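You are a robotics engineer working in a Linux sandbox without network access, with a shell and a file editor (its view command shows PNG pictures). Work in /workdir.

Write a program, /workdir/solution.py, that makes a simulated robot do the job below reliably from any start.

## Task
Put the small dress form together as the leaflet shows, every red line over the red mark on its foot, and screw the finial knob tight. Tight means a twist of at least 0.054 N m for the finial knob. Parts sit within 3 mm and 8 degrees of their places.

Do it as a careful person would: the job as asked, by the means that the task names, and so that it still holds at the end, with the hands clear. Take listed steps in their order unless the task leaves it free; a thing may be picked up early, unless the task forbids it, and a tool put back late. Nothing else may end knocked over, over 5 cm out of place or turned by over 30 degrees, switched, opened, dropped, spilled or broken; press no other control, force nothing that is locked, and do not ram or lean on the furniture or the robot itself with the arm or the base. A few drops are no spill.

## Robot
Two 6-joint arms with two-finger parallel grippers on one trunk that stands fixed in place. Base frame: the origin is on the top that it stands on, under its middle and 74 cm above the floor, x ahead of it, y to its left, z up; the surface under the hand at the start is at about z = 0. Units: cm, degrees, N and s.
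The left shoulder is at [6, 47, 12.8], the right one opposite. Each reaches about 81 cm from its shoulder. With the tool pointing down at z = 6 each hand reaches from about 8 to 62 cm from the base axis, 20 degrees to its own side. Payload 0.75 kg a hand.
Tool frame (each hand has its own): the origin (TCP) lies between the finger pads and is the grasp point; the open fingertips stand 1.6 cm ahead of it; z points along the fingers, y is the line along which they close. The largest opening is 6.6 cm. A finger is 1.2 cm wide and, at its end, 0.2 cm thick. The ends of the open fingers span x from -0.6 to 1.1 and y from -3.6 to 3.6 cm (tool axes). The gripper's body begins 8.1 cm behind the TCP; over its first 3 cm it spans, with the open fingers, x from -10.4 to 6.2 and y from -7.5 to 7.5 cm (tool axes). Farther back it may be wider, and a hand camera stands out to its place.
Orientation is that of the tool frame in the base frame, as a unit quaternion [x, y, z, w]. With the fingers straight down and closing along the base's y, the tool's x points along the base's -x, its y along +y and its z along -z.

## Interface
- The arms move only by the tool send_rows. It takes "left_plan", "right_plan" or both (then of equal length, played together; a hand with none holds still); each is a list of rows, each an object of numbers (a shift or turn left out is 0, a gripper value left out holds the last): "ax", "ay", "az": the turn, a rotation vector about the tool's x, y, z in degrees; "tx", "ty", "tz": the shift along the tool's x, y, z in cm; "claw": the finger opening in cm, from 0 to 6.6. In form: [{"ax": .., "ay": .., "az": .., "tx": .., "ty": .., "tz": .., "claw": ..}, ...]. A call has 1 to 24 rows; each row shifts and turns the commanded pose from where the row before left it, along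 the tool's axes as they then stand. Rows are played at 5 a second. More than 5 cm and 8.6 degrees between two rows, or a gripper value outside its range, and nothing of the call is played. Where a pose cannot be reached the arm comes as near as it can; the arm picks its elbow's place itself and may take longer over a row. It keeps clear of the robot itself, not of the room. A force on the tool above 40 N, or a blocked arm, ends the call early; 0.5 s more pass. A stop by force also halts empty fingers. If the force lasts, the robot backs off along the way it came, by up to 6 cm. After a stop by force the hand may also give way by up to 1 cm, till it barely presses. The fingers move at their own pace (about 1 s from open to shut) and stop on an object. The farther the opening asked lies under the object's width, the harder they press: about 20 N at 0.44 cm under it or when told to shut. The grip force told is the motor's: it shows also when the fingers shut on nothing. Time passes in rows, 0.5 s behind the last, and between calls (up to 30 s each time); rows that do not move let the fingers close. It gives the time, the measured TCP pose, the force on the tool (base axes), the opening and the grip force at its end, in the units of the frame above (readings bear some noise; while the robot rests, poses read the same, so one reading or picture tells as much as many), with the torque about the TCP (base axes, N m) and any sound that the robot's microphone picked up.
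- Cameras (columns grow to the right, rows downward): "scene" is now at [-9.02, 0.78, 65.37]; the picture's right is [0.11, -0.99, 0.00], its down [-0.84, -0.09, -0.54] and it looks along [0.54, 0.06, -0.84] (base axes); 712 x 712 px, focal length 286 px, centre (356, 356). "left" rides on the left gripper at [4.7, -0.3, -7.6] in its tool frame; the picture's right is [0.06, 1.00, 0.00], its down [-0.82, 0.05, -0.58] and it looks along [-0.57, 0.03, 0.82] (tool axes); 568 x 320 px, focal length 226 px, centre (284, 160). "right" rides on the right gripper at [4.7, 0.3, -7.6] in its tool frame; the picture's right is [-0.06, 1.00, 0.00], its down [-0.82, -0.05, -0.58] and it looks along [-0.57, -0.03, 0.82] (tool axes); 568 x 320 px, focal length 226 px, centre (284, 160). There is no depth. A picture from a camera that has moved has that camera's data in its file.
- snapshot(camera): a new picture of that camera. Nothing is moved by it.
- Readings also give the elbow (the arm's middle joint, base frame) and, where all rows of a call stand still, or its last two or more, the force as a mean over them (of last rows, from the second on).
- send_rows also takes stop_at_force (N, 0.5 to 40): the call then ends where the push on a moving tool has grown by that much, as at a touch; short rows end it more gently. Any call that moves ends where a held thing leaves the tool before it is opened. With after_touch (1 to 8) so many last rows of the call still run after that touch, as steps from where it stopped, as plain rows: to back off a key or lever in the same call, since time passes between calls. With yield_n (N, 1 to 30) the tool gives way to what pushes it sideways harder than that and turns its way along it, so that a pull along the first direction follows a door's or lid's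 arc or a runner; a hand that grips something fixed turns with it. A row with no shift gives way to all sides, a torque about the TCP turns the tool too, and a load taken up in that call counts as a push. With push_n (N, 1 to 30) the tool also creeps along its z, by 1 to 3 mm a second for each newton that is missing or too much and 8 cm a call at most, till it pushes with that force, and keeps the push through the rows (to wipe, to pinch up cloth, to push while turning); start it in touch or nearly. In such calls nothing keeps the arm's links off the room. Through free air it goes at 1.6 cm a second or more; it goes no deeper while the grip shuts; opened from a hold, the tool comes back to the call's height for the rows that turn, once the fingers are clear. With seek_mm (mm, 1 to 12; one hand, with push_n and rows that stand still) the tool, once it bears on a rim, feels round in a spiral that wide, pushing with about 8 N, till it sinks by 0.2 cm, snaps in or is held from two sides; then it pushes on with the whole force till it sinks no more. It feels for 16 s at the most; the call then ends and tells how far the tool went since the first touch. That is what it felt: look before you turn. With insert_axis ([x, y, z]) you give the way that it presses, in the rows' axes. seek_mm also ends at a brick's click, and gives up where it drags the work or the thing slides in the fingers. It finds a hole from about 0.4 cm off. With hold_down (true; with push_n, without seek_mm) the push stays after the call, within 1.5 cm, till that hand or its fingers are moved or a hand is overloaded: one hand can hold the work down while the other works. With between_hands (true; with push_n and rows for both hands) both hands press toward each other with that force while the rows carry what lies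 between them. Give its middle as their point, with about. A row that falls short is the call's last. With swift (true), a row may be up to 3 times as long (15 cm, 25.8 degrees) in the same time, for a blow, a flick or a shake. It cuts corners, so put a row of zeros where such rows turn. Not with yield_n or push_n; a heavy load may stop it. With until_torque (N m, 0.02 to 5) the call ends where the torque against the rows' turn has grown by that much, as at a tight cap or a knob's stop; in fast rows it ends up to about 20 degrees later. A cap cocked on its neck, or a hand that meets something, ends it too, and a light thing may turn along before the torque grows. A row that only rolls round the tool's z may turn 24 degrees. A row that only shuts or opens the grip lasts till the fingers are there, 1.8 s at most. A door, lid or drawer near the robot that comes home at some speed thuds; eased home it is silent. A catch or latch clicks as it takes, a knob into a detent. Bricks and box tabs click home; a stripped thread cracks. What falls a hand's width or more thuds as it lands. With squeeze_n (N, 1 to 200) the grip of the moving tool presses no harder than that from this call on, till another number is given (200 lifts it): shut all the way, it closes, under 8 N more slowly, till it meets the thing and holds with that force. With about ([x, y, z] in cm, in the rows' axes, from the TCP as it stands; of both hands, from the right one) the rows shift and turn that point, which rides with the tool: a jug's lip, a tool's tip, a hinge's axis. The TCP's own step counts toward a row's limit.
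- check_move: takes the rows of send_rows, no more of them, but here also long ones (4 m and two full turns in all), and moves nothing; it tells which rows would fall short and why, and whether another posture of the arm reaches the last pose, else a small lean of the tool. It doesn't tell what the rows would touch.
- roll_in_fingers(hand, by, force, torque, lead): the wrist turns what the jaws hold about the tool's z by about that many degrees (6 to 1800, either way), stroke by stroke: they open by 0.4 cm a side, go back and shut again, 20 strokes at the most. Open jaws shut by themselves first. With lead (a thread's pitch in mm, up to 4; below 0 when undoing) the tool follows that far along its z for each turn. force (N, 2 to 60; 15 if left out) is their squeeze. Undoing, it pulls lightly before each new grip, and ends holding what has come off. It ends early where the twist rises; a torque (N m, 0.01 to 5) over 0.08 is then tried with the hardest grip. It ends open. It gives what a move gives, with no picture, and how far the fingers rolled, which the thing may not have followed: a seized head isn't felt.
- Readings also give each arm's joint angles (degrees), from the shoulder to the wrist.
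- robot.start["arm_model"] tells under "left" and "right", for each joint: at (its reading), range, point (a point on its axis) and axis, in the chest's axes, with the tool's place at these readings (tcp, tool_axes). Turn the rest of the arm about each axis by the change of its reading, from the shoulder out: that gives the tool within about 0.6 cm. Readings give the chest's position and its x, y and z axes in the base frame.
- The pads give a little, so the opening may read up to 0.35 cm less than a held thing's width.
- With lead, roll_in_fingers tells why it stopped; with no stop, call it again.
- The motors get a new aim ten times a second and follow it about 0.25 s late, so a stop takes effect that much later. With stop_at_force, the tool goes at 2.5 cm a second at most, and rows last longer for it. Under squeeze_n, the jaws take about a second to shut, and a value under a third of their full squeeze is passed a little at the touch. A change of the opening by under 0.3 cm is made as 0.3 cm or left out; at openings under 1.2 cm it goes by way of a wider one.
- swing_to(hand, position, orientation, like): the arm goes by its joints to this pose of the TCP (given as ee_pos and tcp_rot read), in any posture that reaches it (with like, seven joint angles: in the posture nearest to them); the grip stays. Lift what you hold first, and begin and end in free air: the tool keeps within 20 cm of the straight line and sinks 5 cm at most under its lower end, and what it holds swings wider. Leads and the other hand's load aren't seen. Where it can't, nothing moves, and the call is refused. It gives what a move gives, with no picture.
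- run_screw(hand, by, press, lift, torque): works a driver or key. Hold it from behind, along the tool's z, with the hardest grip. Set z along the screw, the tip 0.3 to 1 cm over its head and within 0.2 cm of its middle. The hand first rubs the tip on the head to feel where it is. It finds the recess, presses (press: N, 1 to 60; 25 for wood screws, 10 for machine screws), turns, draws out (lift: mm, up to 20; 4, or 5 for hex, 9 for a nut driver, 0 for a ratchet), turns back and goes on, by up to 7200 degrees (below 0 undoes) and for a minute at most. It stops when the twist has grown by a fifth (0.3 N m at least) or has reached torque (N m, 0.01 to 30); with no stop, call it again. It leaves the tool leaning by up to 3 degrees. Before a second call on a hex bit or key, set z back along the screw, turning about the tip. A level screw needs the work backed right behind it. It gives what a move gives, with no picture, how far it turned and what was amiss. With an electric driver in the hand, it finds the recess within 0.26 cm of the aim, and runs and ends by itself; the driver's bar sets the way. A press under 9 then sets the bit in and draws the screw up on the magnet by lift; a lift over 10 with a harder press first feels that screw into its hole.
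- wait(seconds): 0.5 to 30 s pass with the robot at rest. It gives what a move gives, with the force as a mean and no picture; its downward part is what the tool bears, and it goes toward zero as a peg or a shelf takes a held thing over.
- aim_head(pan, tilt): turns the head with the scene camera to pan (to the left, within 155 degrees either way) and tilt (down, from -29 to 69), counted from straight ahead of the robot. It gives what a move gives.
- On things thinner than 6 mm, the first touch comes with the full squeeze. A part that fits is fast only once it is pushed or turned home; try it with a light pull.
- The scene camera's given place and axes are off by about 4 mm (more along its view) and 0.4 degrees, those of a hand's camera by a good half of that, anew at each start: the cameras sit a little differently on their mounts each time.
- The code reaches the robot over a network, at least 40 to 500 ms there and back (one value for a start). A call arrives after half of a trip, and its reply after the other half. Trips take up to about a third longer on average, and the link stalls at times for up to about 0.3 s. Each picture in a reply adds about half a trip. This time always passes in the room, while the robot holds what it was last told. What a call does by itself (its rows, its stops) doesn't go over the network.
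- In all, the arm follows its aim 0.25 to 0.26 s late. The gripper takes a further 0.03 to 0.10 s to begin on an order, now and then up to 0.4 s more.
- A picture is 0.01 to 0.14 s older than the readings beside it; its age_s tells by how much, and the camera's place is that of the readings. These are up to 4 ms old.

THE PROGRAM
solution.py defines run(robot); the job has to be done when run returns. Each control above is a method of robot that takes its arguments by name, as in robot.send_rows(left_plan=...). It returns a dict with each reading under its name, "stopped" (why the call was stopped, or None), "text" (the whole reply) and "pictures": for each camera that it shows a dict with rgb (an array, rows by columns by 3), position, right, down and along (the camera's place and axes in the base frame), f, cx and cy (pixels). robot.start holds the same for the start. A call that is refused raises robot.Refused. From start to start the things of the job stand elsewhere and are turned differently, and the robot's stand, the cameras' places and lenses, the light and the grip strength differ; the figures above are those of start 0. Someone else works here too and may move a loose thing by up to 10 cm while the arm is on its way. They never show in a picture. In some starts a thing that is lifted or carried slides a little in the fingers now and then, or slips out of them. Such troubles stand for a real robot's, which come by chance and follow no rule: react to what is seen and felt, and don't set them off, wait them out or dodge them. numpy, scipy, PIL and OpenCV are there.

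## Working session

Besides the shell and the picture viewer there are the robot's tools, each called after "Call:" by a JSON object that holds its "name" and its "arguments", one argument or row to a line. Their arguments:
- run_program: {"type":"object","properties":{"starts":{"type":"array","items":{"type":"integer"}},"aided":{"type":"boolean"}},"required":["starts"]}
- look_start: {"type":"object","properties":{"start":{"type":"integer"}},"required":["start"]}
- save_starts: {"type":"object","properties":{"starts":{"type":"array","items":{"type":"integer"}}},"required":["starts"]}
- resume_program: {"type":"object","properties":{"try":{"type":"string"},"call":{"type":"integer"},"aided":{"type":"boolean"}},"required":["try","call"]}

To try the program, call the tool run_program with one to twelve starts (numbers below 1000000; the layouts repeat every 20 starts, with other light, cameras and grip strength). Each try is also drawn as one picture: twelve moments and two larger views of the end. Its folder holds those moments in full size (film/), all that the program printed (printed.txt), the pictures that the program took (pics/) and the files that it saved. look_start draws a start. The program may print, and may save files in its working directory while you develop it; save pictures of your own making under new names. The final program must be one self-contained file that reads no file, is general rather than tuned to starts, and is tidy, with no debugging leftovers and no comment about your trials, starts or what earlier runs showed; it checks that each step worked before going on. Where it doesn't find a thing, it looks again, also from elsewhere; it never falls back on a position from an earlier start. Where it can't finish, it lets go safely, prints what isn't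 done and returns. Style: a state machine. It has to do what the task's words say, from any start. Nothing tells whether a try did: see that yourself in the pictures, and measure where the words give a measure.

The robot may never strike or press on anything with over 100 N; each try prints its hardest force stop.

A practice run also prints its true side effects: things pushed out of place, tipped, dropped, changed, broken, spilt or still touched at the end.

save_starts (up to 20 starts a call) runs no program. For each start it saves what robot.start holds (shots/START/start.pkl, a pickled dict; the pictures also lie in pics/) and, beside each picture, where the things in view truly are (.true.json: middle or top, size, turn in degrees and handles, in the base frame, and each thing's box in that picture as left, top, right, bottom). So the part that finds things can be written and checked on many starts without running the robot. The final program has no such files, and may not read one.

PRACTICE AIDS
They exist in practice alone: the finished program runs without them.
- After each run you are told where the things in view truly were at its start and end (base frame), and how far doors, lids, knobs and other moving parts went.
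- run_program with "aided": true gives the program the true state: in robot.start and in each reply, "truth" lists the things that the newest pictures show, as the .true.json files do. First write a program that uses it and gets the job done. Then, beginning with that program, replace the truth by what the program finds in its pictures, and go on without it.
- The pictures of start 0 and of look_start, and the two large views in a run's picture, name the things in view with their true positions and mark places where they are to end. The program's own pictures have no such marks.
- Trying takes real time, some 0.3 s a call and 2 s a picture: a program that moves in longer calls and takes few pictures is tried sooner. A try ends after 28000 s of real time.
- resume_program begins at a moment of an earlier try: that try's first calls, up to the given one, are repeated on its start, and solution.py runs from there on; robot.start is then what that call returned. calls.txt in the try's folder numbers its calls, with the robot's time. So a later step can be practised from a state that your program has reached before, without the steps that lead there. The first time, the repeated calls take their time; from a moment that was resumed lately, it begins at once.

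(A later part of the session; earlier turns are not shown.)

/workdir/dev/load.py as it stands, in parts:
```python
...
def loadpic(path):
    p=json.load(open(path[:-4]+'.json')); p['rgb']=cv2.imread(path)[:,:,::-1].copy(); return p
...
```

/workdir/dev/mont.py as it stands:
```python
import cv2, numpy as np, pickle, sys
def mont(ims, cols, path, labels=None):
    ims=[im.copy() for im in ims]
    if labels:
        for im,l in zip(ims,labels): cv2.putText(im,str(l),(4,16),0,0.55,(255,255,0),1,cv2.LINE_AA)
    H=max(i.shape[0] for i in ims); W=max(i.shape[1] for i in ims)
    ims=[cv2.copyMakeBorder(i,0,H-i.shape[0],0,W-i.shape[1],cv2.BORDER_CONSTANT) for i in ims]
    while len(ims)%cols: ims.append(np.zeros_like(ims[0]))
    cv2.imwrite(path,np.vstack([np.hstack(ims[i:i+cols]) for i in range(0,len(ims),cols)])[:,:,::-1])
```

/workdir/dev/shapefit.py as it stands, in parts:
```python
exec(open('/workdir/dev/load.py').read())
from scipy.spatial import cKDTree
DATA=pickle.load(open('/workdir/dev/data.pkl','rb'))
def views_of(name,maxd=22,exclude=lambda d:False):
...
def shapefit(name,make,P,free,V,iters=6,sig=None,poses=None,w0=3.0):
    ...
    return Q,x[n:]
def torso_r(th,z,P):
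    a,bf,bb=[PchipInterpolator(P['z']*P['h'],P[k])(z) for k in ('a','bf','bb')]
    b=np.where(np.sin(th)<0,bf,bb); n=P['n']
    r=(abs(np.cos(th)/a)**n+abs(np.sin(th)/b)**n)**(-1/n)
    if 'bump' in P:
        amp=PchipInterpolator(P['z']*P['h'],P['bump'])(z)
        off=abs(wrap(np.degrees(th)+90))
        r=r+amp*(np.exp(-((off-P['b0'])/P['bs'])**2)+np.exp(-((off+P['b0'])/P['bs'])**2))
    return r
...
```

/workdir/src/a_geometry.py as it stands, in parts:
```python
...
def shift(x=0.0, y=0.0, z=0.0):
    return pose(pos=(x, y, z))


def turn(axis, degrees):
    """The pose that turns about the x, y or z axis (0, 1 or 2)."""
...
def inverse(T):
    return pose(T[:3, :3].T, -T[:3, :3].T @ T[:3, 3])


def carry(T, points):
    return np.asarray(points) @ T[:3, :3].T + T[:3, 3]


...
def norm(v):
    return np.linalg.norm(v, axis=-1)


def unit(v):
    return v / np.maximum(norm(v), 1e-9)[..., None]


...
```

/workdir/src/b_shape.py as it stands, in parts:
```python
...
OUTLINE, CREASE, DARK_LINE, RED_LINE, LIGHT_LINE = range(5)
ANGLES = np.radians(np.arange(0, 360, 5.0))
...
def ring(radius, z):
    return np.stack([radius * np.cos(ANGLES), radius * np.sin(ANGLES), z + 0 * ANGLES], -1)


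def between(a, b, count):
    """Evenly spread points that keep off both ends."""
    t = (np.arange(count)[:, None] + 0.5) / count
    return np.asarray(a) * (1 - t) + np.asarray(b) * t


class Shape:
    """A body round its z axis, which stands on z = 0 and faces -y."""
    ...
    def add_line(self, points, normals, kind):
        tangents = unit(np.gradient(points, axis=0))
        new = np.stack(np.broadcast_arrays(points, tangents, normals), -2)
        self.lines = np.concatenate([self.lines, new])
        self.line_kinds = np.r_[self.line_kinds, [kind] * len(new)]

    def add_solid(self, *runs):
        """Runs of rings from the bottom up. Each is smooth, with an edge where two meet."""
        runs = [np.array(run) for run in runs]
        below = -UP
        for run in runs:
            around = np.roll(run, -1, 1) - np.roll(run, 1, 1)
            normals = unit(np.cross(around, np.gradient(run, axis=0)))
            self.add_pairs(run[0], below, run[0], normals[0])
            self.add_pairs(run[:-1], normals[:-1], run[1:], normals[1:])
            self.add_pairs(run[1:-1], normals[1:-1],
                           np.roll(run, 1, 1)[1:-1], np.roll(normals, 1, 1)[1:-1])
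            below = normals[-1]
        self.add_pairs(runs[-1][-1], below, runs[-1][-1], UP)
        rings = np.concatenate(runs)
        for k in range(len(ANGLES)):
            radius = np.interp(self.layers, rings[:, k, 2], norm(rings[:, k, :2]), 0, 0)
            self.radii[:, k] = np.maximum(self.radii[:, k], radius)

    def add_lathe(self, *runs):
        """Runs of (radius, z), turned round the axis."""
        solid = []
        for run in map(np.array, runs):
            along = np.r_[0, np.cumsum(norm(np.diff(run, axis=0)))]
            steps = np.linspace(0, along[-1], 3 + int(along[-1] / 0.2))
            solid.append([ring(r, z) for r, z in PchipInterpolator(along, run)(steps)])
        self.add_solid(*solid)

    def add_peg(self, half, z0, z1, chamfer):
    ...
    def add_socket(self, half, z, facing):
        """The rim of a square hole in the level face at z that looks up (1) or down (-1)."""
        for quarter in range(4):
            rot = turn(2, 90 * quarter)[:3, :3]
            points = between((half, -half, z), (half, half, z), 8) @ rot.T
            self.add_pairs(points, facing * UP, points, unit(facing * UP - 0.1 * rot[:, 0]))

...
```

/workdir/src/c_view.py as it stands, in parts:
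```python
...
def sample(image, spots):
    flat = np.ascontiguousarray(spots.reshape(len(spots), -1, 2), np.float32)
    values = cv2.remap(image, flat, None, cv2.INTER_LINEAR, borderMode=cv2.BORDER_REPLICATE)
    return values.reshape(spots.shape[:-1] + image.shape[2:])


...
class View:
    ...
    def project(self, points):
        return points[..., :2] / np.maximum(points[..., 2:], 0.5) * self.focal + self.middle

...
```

View /workdir/pics/fit_hip.png

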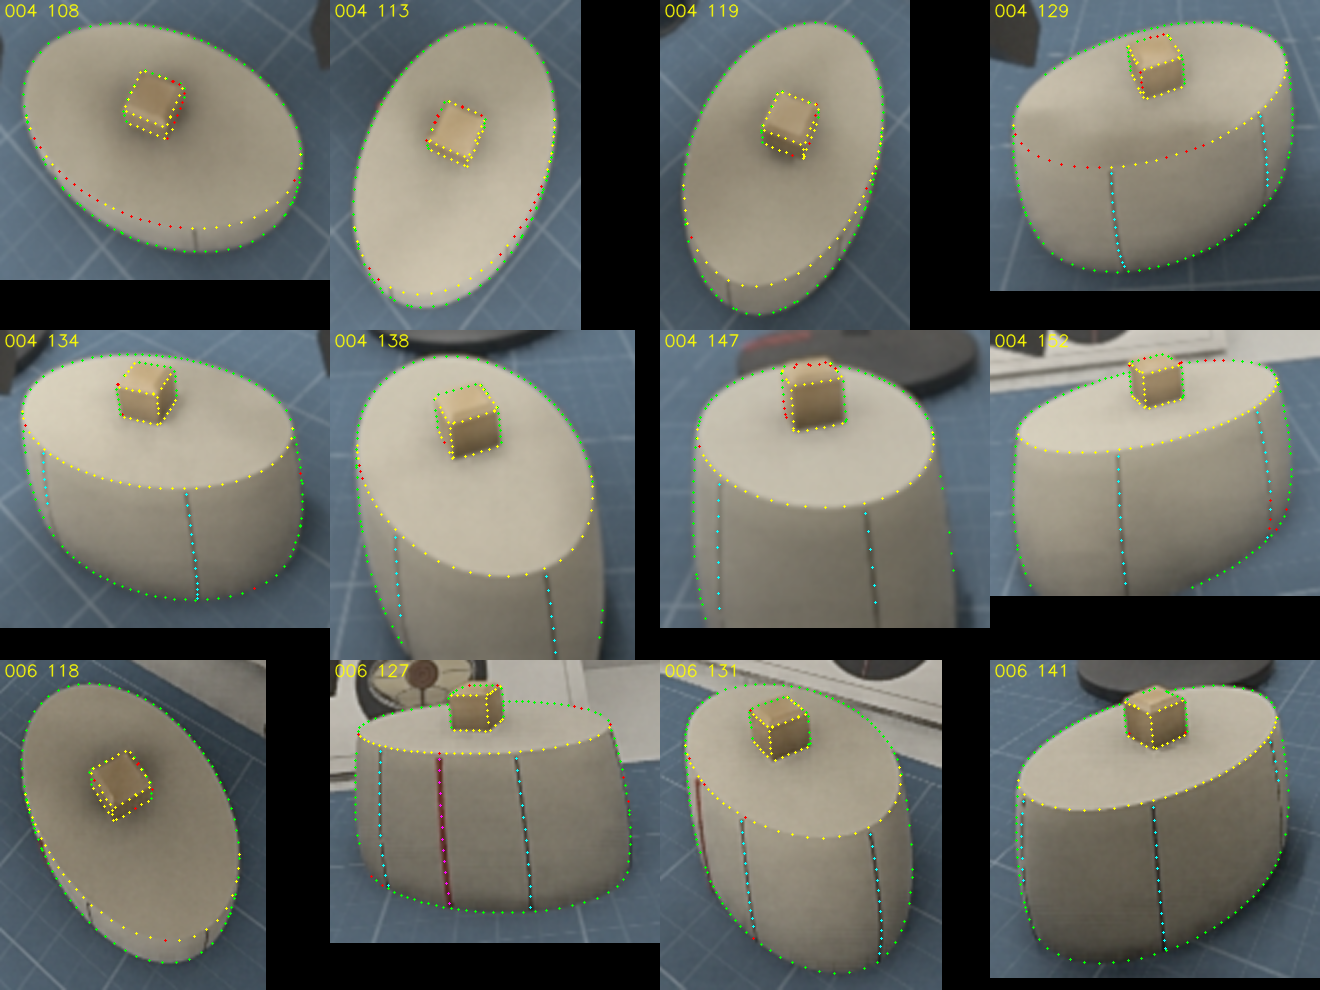

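```bash
cd /workdir && python - <<'E'
s=open('src/b_shape.py').read()
old=s[s.index("        rings = np.concatenate(runs)\n"):s.index("    def add_lathe")]
new='''        rings = np.concatenate(runs)
        radii = [np.interp(ANGLES, np.arctan2(r[:, 1], r[:, 0]), norm(r[:, :2]), period=2 * np.pi)
                 for r in rings]
        layered = [np.interp(self.layers, rings[:, 0, 2], column, 0, 0) for column in np.transpose(radii)]
        self.radii = np.maximum(self.radii, np.transpose(layered))

'''
s=s.replace(old,new); open('src/b_shape.py','w').write(s)
s=open('dev/shapefit.py').read()
s=s[:s.index('def torso_r')]+'''
def surf(t,z,P):
    a,bf,bb,bump=[PchipInterpolator(P['z'],P[k])(z) for k in ('a','bf','bb','bump')]
    x,s=np.cos(t),np.sin(t)
    y=np.where(s<0,bf+bump*np.exp(-((abs(x)-P['b0'])/P['bs'])**2),bb)*s
    return np.stack(np.broadcast_arrays(a*x,y,z),-1)
def section(P):
    h=P['z'][-1]; s=Shape(h+1.2)
    s.add_solid(surf(ANGLES[None],np.linspace(0,h,25)[:,None],P))
    s.add_peg(.6,h,h+1.2,.15)
    z=np.linspace(0.15,P.get('lt',h)-0.15,14)
    for th in (-90,0,180,-60,-120,60,120):
        t=np.radians(th)+0*z; p=surf(t,z,P); n=unit(np.cross(surf(t+.01,z,P)-p,surf(t,z+.01,P)-p))
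        s.add_line(p+n*0.02,n,RED_LINE if th==-90 else DARK_LINE)
    return s
'''
open('dev/shapefit.py','w').write(s)
E
cat > /tmp/f1.py <<'E'
exec(open('/workdir/dev/shapefit.py').read())
A=lambda *a: np.array(a,float)
com=dict(b0=0.42,bs=0.3)
Ps={'hip':dict(z=A(0,1.3,2.7,4),a=A(4.14,4.32,4.21,3.97),bf=A(2.54,2.66,2.59,2.47),bb=A(2.75,2.93,2.86,2.67),bump=A(0,0,0,0),**com),
'waist':dict(z=A(0,1.1,2.3,3.4),a=A(3.98,3.7,3.22,2.97),bf=A(2.45,2.38,2.19,2.07),bb=A(2.65,2.51,2.13,1.97),bump=A(0,0,0,0),**com),
'bust':dict(z=A(0,1,2,2.8,3.5,4.2),a=A(2.97,3.1,3.3,3.5,3.6,3.65),bf=A(2.07,2.1,2.3,2.5,2.6,2.6),bb=A(1.97,2.05,2.15,2.25,2.3,2.3),bump=A(0,0,.1,.4,.7,.6),**com),
'shoulder':dict(z=A(0,.6,1.2,1.7,2.2,2.6,3,3.4),a=A(3.65,3.8,4.1,4.25,3.8,2.9,1.9,1.2),bf=A(2.6,2.45,2.25,2.05,1.8,1.55,1.3,1.1),bb=A(2.3,2.25,2.15,2,1.8,1.55,1.3,1.1),bump=A(.6,.3,.1,0,0,0,0,0),lt=3.1,**com)}
for name in sys.argv[1:]:
    V=views_of(name,exclude=lambda d:name=='shoulder' and d['run'][:3]=='004' and d['n']>170); print(len(V))
    free=['a','bf','bb']+(['bump','b0','bs'] if name in('bust','shoulder') else [])
    Q,po=shapefit(name,section,Ps[name],free,V,iters=10 if len(free)>3 else 5,sig=dict(b0=.1,bs=.1,bump=.2),w0=4 if len(free)>3 else 2.5)
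    pickle.dump((Q,po),open(f'/workdir/dev/P_{name}.pkl','wb'))
E
export OMP_NUM_THREADS=1 OPENBLAS_NUM_THREADS=1; (python /tmp/f1.py hip bust > /tmp/o1 2>&1 & python /tmp/f1.py waist shoulder > /tmp/o2 2>&1; wait); grep -v ' [1-3568] rms' /tmp/o1 /tmp/o2 -h
```

```text
16
hip 0 rms 1.628 support 0.716
hip 4 rms 0.337 support 0.811
{'z': [0.0, 1.3, 2.7, 4.0], 'a': [4.14, 4.31, 4.21, 3.96], 'bf': [2.53, 2.66, 2.59, 2.47], 'bb': [2.75, 2.93, 2.86, 2.67], 'bump': [0.0, 0.0, 0.0, 0.0], 'b0': 0.42, 'bs': 0.3} poses [ 0.09  0.15 -0.21 -0.15  0.13 -0.5 ]
16
bust 0 rms 2.695 support 0.631
bust 4 rms 0.727 support 0.831
bust 7 rms 0.515 support 0.784
bust 9 rms 0.418 support 0.731
{'z': [0.0, 1.0, 2.0, 2.8, 3.5, 4.2], 'a': [2.96, 3.13, 3.33, 3.47, 3.59, 3.67], 'bf': [2.06, 2.2, 2.46, 2.65, 2.6, 2.5], 'bb': [1.61, 2.1, 2.16, 2.27, 2.34, 2.37], 'bump': [-0.01, 0.01, 0.23, 0.55, 0.7, 0.58], 'b0': 0.41, 'bs': 0.32} poses [ 0.33 -0.05  0.01  0.12  0.44 -0.45]
16
waist 0 rms 1.354 support 0.76
waist 4 rms 0.392 support 0.748
{'z': [0.0, 1.1, 2.3, 3.4], 'a': [3.97, 3.7, 3.21, 2.97], 'bf': [2.45, 2.38, 2.19, 2.07], 'bb': [2.65, 2.51, 2.13, 1.96], 'bump': [0.0, 0.0, 0.0, 0.0], 'b0': 0.42, 'bs': 0.3} poses [ 0.03 -0.14 -0.51  0.12  0.03 -0.36]
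7
shoulder 0 rms 2.346 support 0.691
shoulder 4 rms 0.693 support 0.834
shoulder 7 rms 0.473 support 0.779
shoulder 9 rms 0.371 support 0.728
{'z': [0.0, 0.6, 1.2, 1.7, 2.2, 2.6, 3.0, 3.4], 'a': [3.65, 3.94, 4.18, 4.33, 3.97, 3.23, 2.43, 0.92], 'bf': [2.47, 2.41, 2.21, 2.07, 1.84, 1.63, 1.48, 1.34], 'bb': [2.29, 2.41, 2.09, 2.15, 1.93, 1.73, 1.52, 0.65], 'bump': [0.44, 0.25, 0.02, 0.02, -0.01, -0.0, 0.01, 0.04], 'lt': 3.1, 'b0': 0.4, 'bs': 0.34} poses [-0.01 -0.15 -0.16 -0.1   0.37 -0.95]
```

View /workdir/pics/fit_shoulder.png

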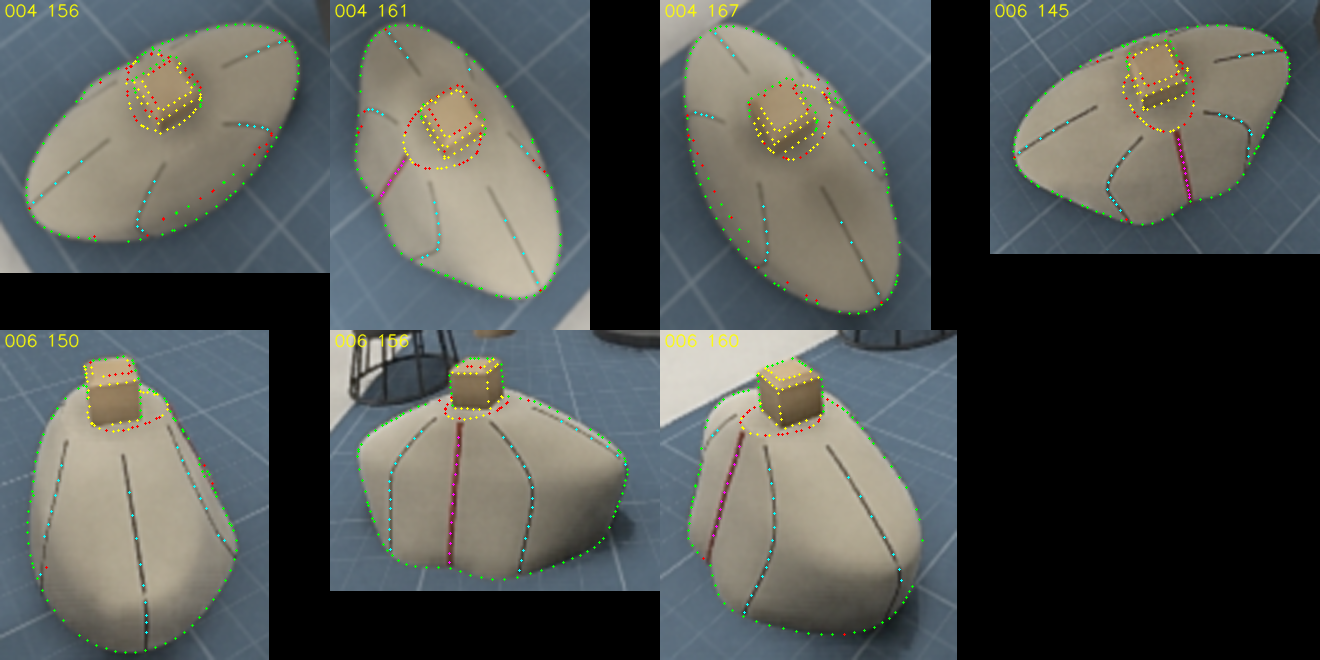

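```bash
cd /workdir && cat >> dev/shapefit.py <<'E'
def foot(P):
    s=Shape(2.8)
    s.add_lathe([(P['r0'],0),(P['r'],P['z1']),(P['r2'],P['z2'])],[(P['r2'],P['z2']),(3.6,P['z3']),(1.8,P['z4']),(.9,P['h'])])
    s.add_peg(.6,P['h'],P['top'],.15)
    r=np.linspace(P['m0'],P['m1'],16)
    z=PchipInterpolator([.9,1.8,3.6,P['r2']],[P['h'],P['z4'],P['z3'],P['z2']])(r)+P['dz']
    s.add_line(np.c_[0*r,-r,z],UP*0,RED_LINE)
    return s
def column(P):
    s=Shape(7.8)
    s.add_lathe(np.c_[P['r'],P['z']],np.c_[np.r_[P['r'][-1],P['rc']],np.r_[P['z'][-1],P['h']]])
    s.add_peg(.6,P['h'],P['top'],.15)
    return s
def neck(P):
    s=Shape(3.3)
    s.add_lathe([(P['r0'],0),(P['r1'],P['z1'])],[(P['r2'],P['z1']),(P['r2'],P['h'])])
    s.add_lathe([(P['rs'],P['h']),(P['rs'],P['top']-.1)],[(P['rs'],P['top']-.1),(P['rs']-.1,P['top'])])
    return s
def knob(P):
    s=Shape(2.6); p=np.c_[P['r'],P['z']]; p[0,1]=0
    s.add_lathe(*[p[i:i+2] for i in range(len(p)-1)])
    return s
def oval(a,b,z): return ring(1,z)*(a,b,1)
def cage(P):
    s=Shape(4.3)
    s.add_solid([oval(P['a0'],P['b0'],P['z0']),oval((P['a0']+P['a1'])/2,(P['b0']+P['b1'])/2,(P['z0']+P['h'])/2),oval(P['a1'],P['b1'],P['h'])])
    s.add_socket(P['half'],P['h'],1)
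    hoop=oval(P['ah'],P['bh'],P['zh']); s.add_line(hoop,UP*0,DARK_LINE)
    for t in np.radians(np.arange(P['n'])*360/P['n']+P['t0']):
        s.add_line(between((P['ah']*np.cos(t),P['bh']*np.sin(t),P['zh']),(P['ar']*np.cos(t),P['br']*np.sin(t),P['z0']),8),UP*0,DARK_LINE)
    return s
E
cat > /tmp/z1.py <<'E'
exec(open('/workdir/dev/shapefit.py').read())
ims=[]
for name,run,n,hh,ww in (('column','007',61,4,5),('column','007',41,4,5),('neck','007',137,1.6,2.4),('neck','007',132,1.6,2.4),('knob','006',174,1.2,2.2),('knob','006',169,1.2,2.2),('cage','006',95,2,5.5),('cage','006',104,2,5.5)):
    d=[d for d in DATA if d['run'][:3]==run and d['n']==n][0]; v=View(d['pic'],d['gains'])
    c=carry(inverse(d['cam']),d['truth'][name][:3,3]+[0,0,hh]); uv=v.project(c); r=int(ww*v.focal/c[2])
    im=cv2.getRectSubPix(v.rgb,(2*r,2*r),tuple(uv)); im=(255*np.clip(im/200,0,1)**.6).astype(np.uint8)
    ims.append(cv2.resize(im,(350,350),interpolation=cv2.INTER_CUBIC)[::-1,::-1])
mont(ims,4,'/workdir/pics/z1.png')
E
python /tmp/z1.py
```

```text
(no output)
```

View /workdir/pics/z1.png

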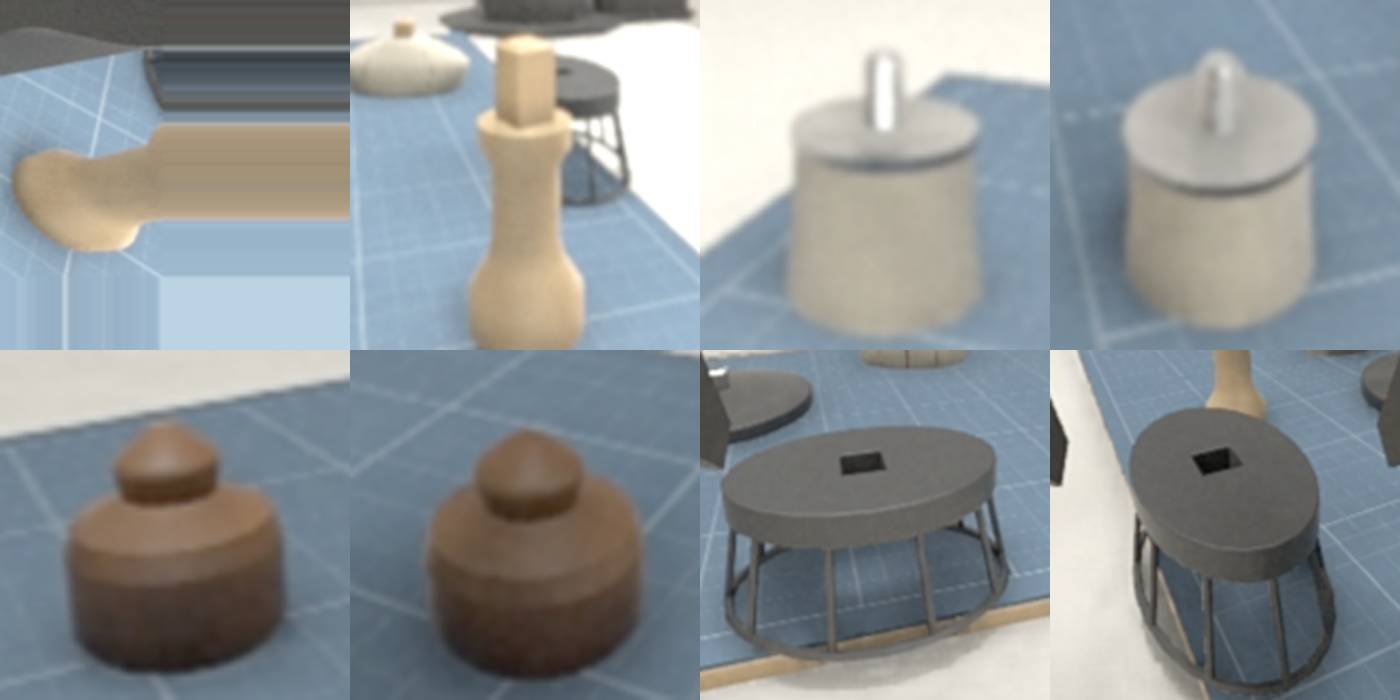

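```bash
cd /workdir && cat > /tmp/f2.py <<'E'
exec(open('/workdir/dev/shapefit.py').read())
A=lambda *a: np.array(a,float)
Ps={'foot':(foot,dict(r0=5.5,r=5.6,z1=.3,r2=5.5,z2=.7,z3=1.15,z4=1.5,h=1.6,top=2.8,m0=2.2,m1=5.2,dz=.05),['r0','r','r2','z2','z3','z4','h','dz']),
'column':(column,dict(r=A(1.3,1.55,1.55,1.2,.9,.85,.9,1.15),z=A(0,.6,1.3,2.1,2.9,4,4.7,5.3),rc=1.15,h=5.6,top=7.8),['r','rc','h']),
'neck':(neck,dict(r0=1.35,r1=1.2,z1=2.0,r2=1.28,h=2.2,rs=.25,top=3.2),['r0','r1','z1','r2','h','rs','top']),
'knob':(knob,dict(r=A(1.3,1.35,1.25,.5,.62,.45,.05),z=A(0,.95,1.25,1.6,1.95,2.25,2.5)),['r','z']),
'cage':(cage,dict(a0=4.2,b0=2.7,z0=3.2,a1=4.15,b1=2.65,h=4.2,half=.67,ah=4.55,bh=2.95,zh=.1,n=12,t0=15,ar=4.0,br=2.55),['a0','b0','z0','a1','b1','h','half','ah','bh','zh','ar','br'])}
for name in sys.argv[1:]:
    V=views_of(name,maxd=20,exclude=lambda d:(name=='column' and d['run'][:3]=='004') or (name=='foot' and d['run'][:3]=='007' and d['n'] in (12,22))); print(len(V))
    mk,P,free=Ps[name]
    Q,po=shapefit(name,mk,P,free,V,iters=8,sig=dict(z=.1,r=.15,half=.1,rs=.05,zh=.05),w0=3)
    pickle.dump((Q,po),open(f'/workdir/dev/P_{name}.pkl','wb'))
E
export OMP_NUM_THREADS=1 OPENBLAS_NUM_THREADS=1; (python /tmp/f2.py foot column > /tmp/o1 2>&1 & python /tmp/f2.py neck knob cage > /tmp/o2 2>&1; wait); grep -v ' [1-68] rms' /tmp/o1 /tmp/o2 -h; python - <<'E'
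import cv2,numpy as np
rows=[cv2.imread(f'/workdir/pics/fit_{n}.png')[330:660] if n!='column' else cv2.imread(f'/workdir/pics/fit_{n}.png')[:330] for n in ('foot','column','neck','knob','cage')]
W=max(r.shape[1] for r in rows)
cv2.imwrite('/workdir/pics/fit_all.png',np.vstack([cv2.copyMakeBorder(r,0,0,0,W-r.shape[1],0) for r in rows]))
E
```

```text
18
foot 0 rms 1.66 support 0.793
foot 7 rms 0.458 support 0.711
{'r0': 5.44, 'r': 5.6, 'z1': 0.3, 'r2': 5.54, 'z2': 0.97, 'z3': 1.32, 'z4': 1.54, 'h': 1.67, 'top': 2.8, 'm0': 2.2, 'm1': 5.2, 'dz': 0.1} poses [0.04 0.04 0.09 0.02 0.04 0.01 0.02 0.04 0.13]
6
column 0 rms 1.721 support 0.771
column 7 rms 0.473 support 0.697
{'r': [1.12, 1.64, 1.47, 1.02, 0.92, 0.92, 1.09, 0.93], 'z': [0.0, 0.6, 1.3, 2.1, 2.9, 4.0, 4.7, 5.3], 'rc': 1.33, 'h': 5.6, 'top': 7.8} poses [ 0.04  0.16 -0.35]
15
neck 0 rms 1.317 support 0.824
neck 7 rms 0.418 support 0.764
{'r0': 1.35, 'r1': 1.24, 'z1': 2.2, 'r2': 1.32, 'h': 2.21, 'rs': 0.27, 'top': 3.24} poses [-0.02  0.04 -0.17  0.31 -0.03 -0.01]
6
knob 0 rms 1.468 support 0.819
knob 7 rms 0.357 support 0.796
{'r': [1.2, 1.34, 1.24, 0.56, 0.66, 0.49, 0.05], 'z': [0.0, 1.08, 1.39, 1.68, 2.08, 2.27, 2.56]} poses [-0.17  0.09  0.49]
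16
cage 0 rms 1.606 support 0.689
cage 7 rms 0.45 support 0.594
{'a0': 4.06, 'b0': 2.58, 'z0': 3.24, 'a1': 4.05, 'b1': 2.57, 'h': 4.15, 'half': 0.62, 'ah': 4.47, 'bh': 2.89, 'zh': 0.06, 'n': 12, 't0': 15, 'ar': 4.42, 'br': 2.22} poses [-0.03  0.06  0.49  0.01  0.25 -0.15]
```

View /workdir/pics/fit_all.png

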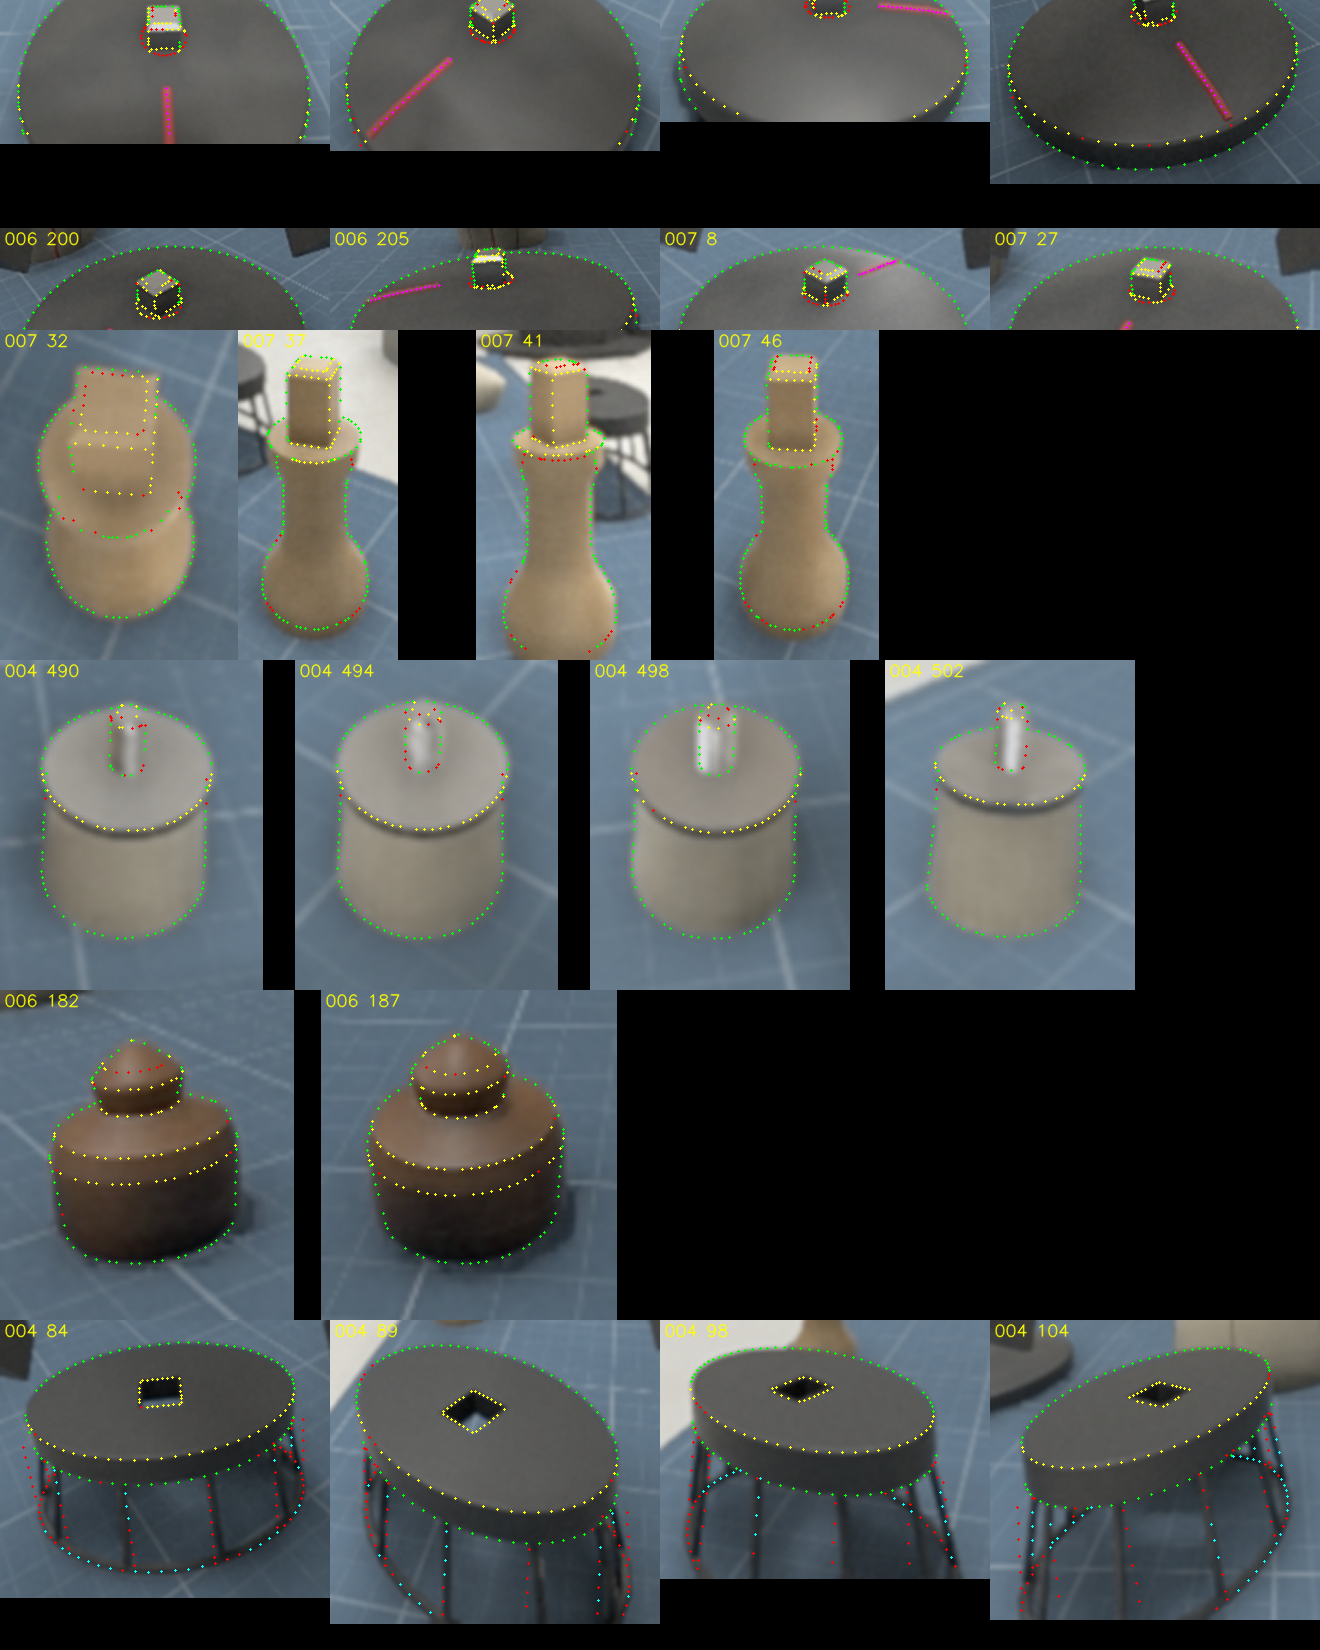

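```bash
cd /workdir && cat > /tmp/f3.py <<'E'
exec(open('/workdir/dev/shapefit.py').read())
A=lambda *a: np.array(a,float)
if sys.argv[1]=='cage':
    Q,po=pickle.load(open('/workdir/dev/P_cage.pkl','rb'))
    V=views_of('cage',maxd=20); runs=sorted({d['run'] for d,v in V})
    # darkness along candidate ribs
    ts=np.arange(0,360,1.); acc=np.zeros(360); cnt=np.zeros(360)
    for d,v in V:
        p=po[3*runs.index(d['run']):][:3]; T=inverse(d['cam'])@shift(p[0],p[1],0)@d['truth']['cage']@turn(2,p[2])
        eye=inverse(T)[:3,3]
        for z in (1,1.4,1.8,2.2):
            k=z/3.2; P=np.c_[(4.47-.55*k)*np.cos(np.radians(ts)),(2.89-.45*k)*np.sin(np.radians(ts)),z+0*ts]
            face=(unit(eye-P)*unit(P*[1/16,1/7,0])).sum(1)>.5
            val=sample(v.tone,v.project(carry(T,P))[None])[0,:,2]
            from scipy.ndimage import median_filter
            val=median_filter(val,21,mode='wrap')-val
            acc+=val*face; cnt+=face
    a=acc/np.maximum(cnt,1); print([int(t) for t in ts if a[int(t)]>.08 and a[int(t)]>=a[int(t)-1] and a[int(t)]>=a[(int(t)+1)%360]])
    Q.update(ar=3.92,br=2.44,t0=0,h=4.2,z0=3.2)
    Q,po=shapefit('cage',cage,Q,['a0','b0','z0','a1','b1','h','half','ah','bh','zh','ar','br'],V,iters=6,sig=dict(half=.1,zh=.05,ar=.1,br=.1),w0=2,poses=po)
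else:
    V=views_of('column',maxd=24,exclude=lambda d:(d['run'][:3]=='004' and d['n']>100)); print([(d['run'][:3],d['n']) for d,v in V])
    P=dict(r=A(1.5,1.62,1.5,1.1,.93,.9,.95,1.27),z=A(0,.6,1.3,2.1,2.9,4,4.6,5.25),rc=1.3,h=5.6,top=7.8)
    Q,po=shapefit('column',column,P,['r','rc','h'],V,iters=8,sig=dict(r=.1),w0=2.5)
E
export OMP_NUM_THREADS=1 OPENBLAS_NUM_THREADS=1; (python /tmp/f3.py cage > /tmp/o1 2>&1 & python /tmp/f3.py column > /tmp/o2 2>&1; wait); grep -v ' [1-46] rms' /tmp/o1 /tmp/o2 -h; python - <<'E'
import cv2,numpy as np
rows=[cv2.imread(f'/workdir/pics/fit_{n}.png')[:660] for n in ('column','cage')]
W=max(r.shape[1] for r in rows)
cv2.imwrite('/workdir/pics/fit_all.png',np.vstack([cv2.copyMakeBorder(r,0,0,0,W-r.shape[1],0) for r in rows]))
E
```

```text
[39, 74, 109, 146, 182, 217, 252, 288, 323]
cage 0 rms 0.869 support 0.704
cage 5 rms 0.44 support 0.595
{'a0': 4.05, 'b0': 2.57, 'z0': 3.24, 'a1': 4.05, 'b1': 2.57, 'h': 4.16, 'half': 0.62, 'ah': 4.42, 'bh': 2.89, 'zh': 0.05, 'n': 12, 't0': 0, 'ar': 3.81, 'br': 2.6} poses [-0.03  0.06  0.63  0.01  0.24  0.14]
[('004', 8), ('004', 13), ('004', 19), ('004', 24), ('004', 27), ('004', 32), ('004', 36), ('004', 40), ('004', 43), ('004', 48), ('004', 53), ('007', 32), ('007', 37), ('007', 41), ('007', 46), ('007', 51), ('007', 56)]
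column 0 rms 1.313 support 0.799
column 5 rms 0.513 support 0.769
column 7 rms 0.436 support 0.708
{'r': [1.58, 1.65, 1.49, 0.99, 0.93, 0.9, 1.09, 1.27], 'z': [0.0, 0.6, 1.3, 2.1, 2.9, 4.0, 4.6, 5.25], 'rc': 1.32, 'h': 5.6, 'top': 7.8} poses [ 0.01  0.1   0.13  0.05  0.16 -0.3 ]
```

View /workdir/pics/fit_all.png

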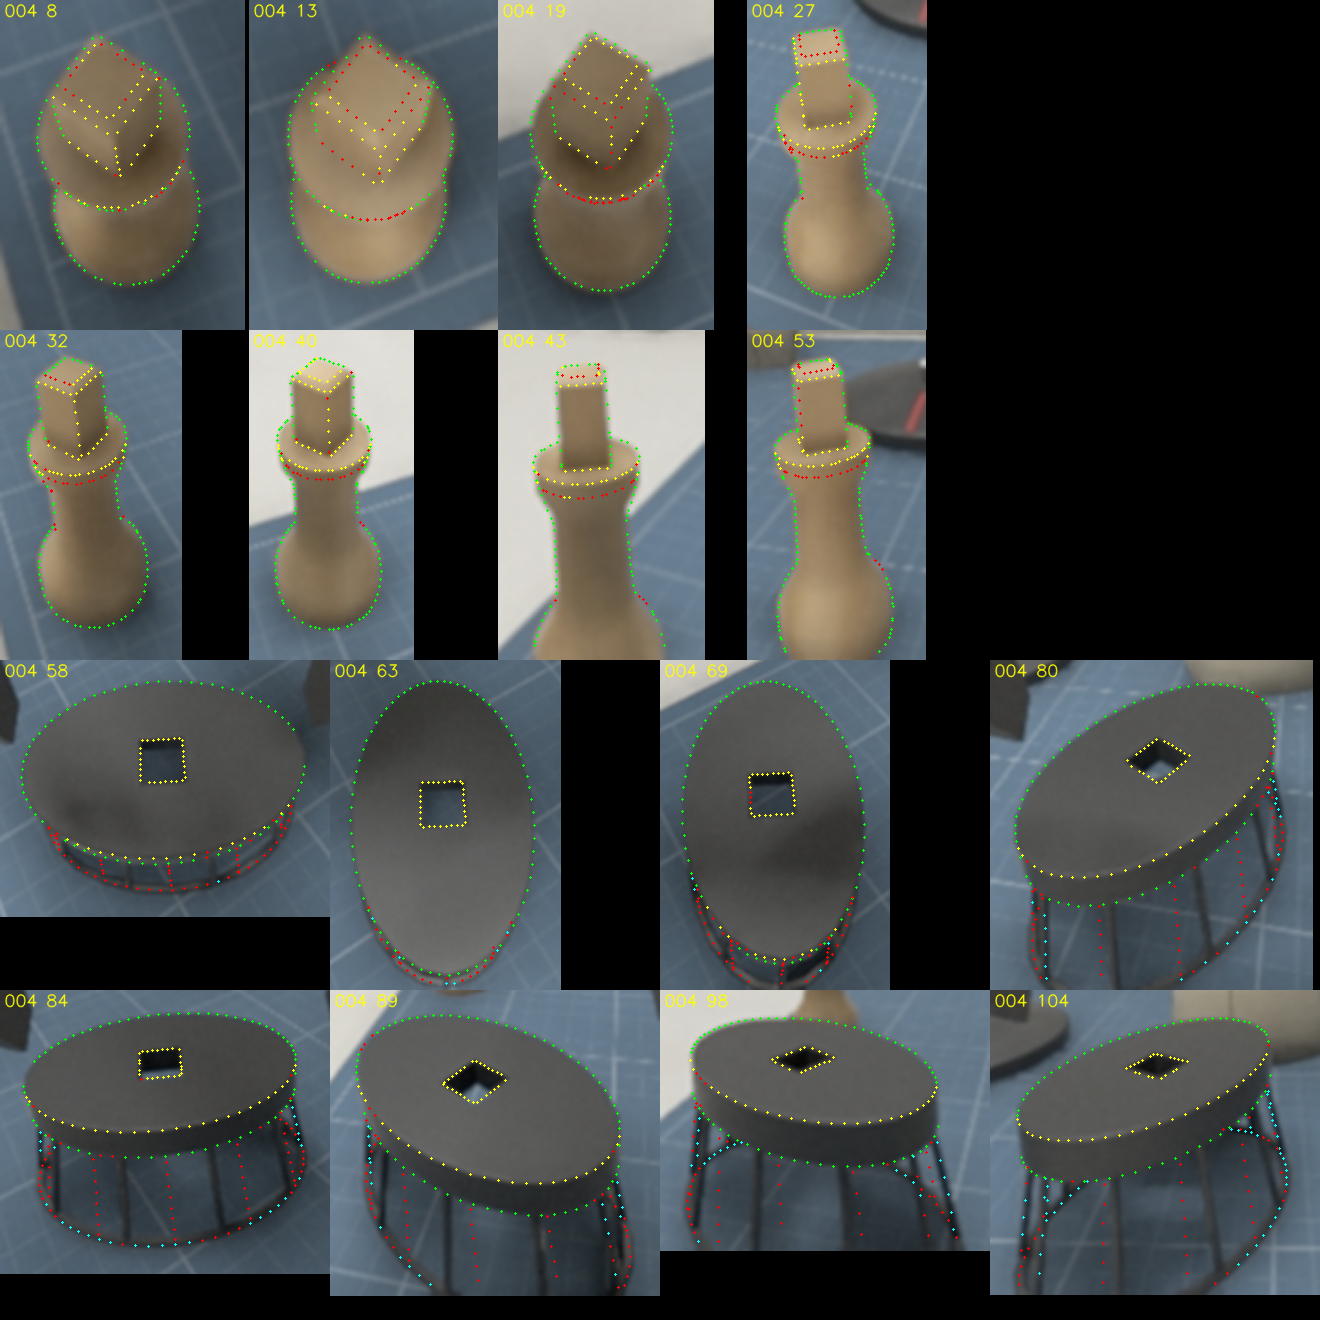

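```bash
cd /workdir && cat > /tmp/z2.py <<'E'
exec(open('/workdir/dev/load.py').read())
ims=[]
for n,c in ((7,'left'),(12,'left'),(22,'right')):
    p=loadpic(f'/workdir/runs/006_start19/pics/{n:03d}_{c}.png')
    im=(255*np.clip(p['rgb']/120.,0,1)**.7).astype(np.uint8)
    im=cv2.resize(im[80:320],None,fx=2.5,fy=2.5,interpolation=cv2.INTER_CUBIC)
    for x in range(0,568,20): cv2.line(im,(int(x*2.5),0),(int(x*2.5),8),(255,0,0)); 
    for x in range(0,568,40): cv2.putText(im,str(x),(int(x*2.5),20),0,.4,(255,0,0))
    for y in range(80,320,20): cv2.putText(im,f'-{y}',(0,int((y-80)*2.5)+4),0,.4,(255,0,0))
    ims.append(im)
mont(ims[:2],1,'/workdir/pics/z2.png')
E
python /tmp/z2.py
```

```text
(no output)
```

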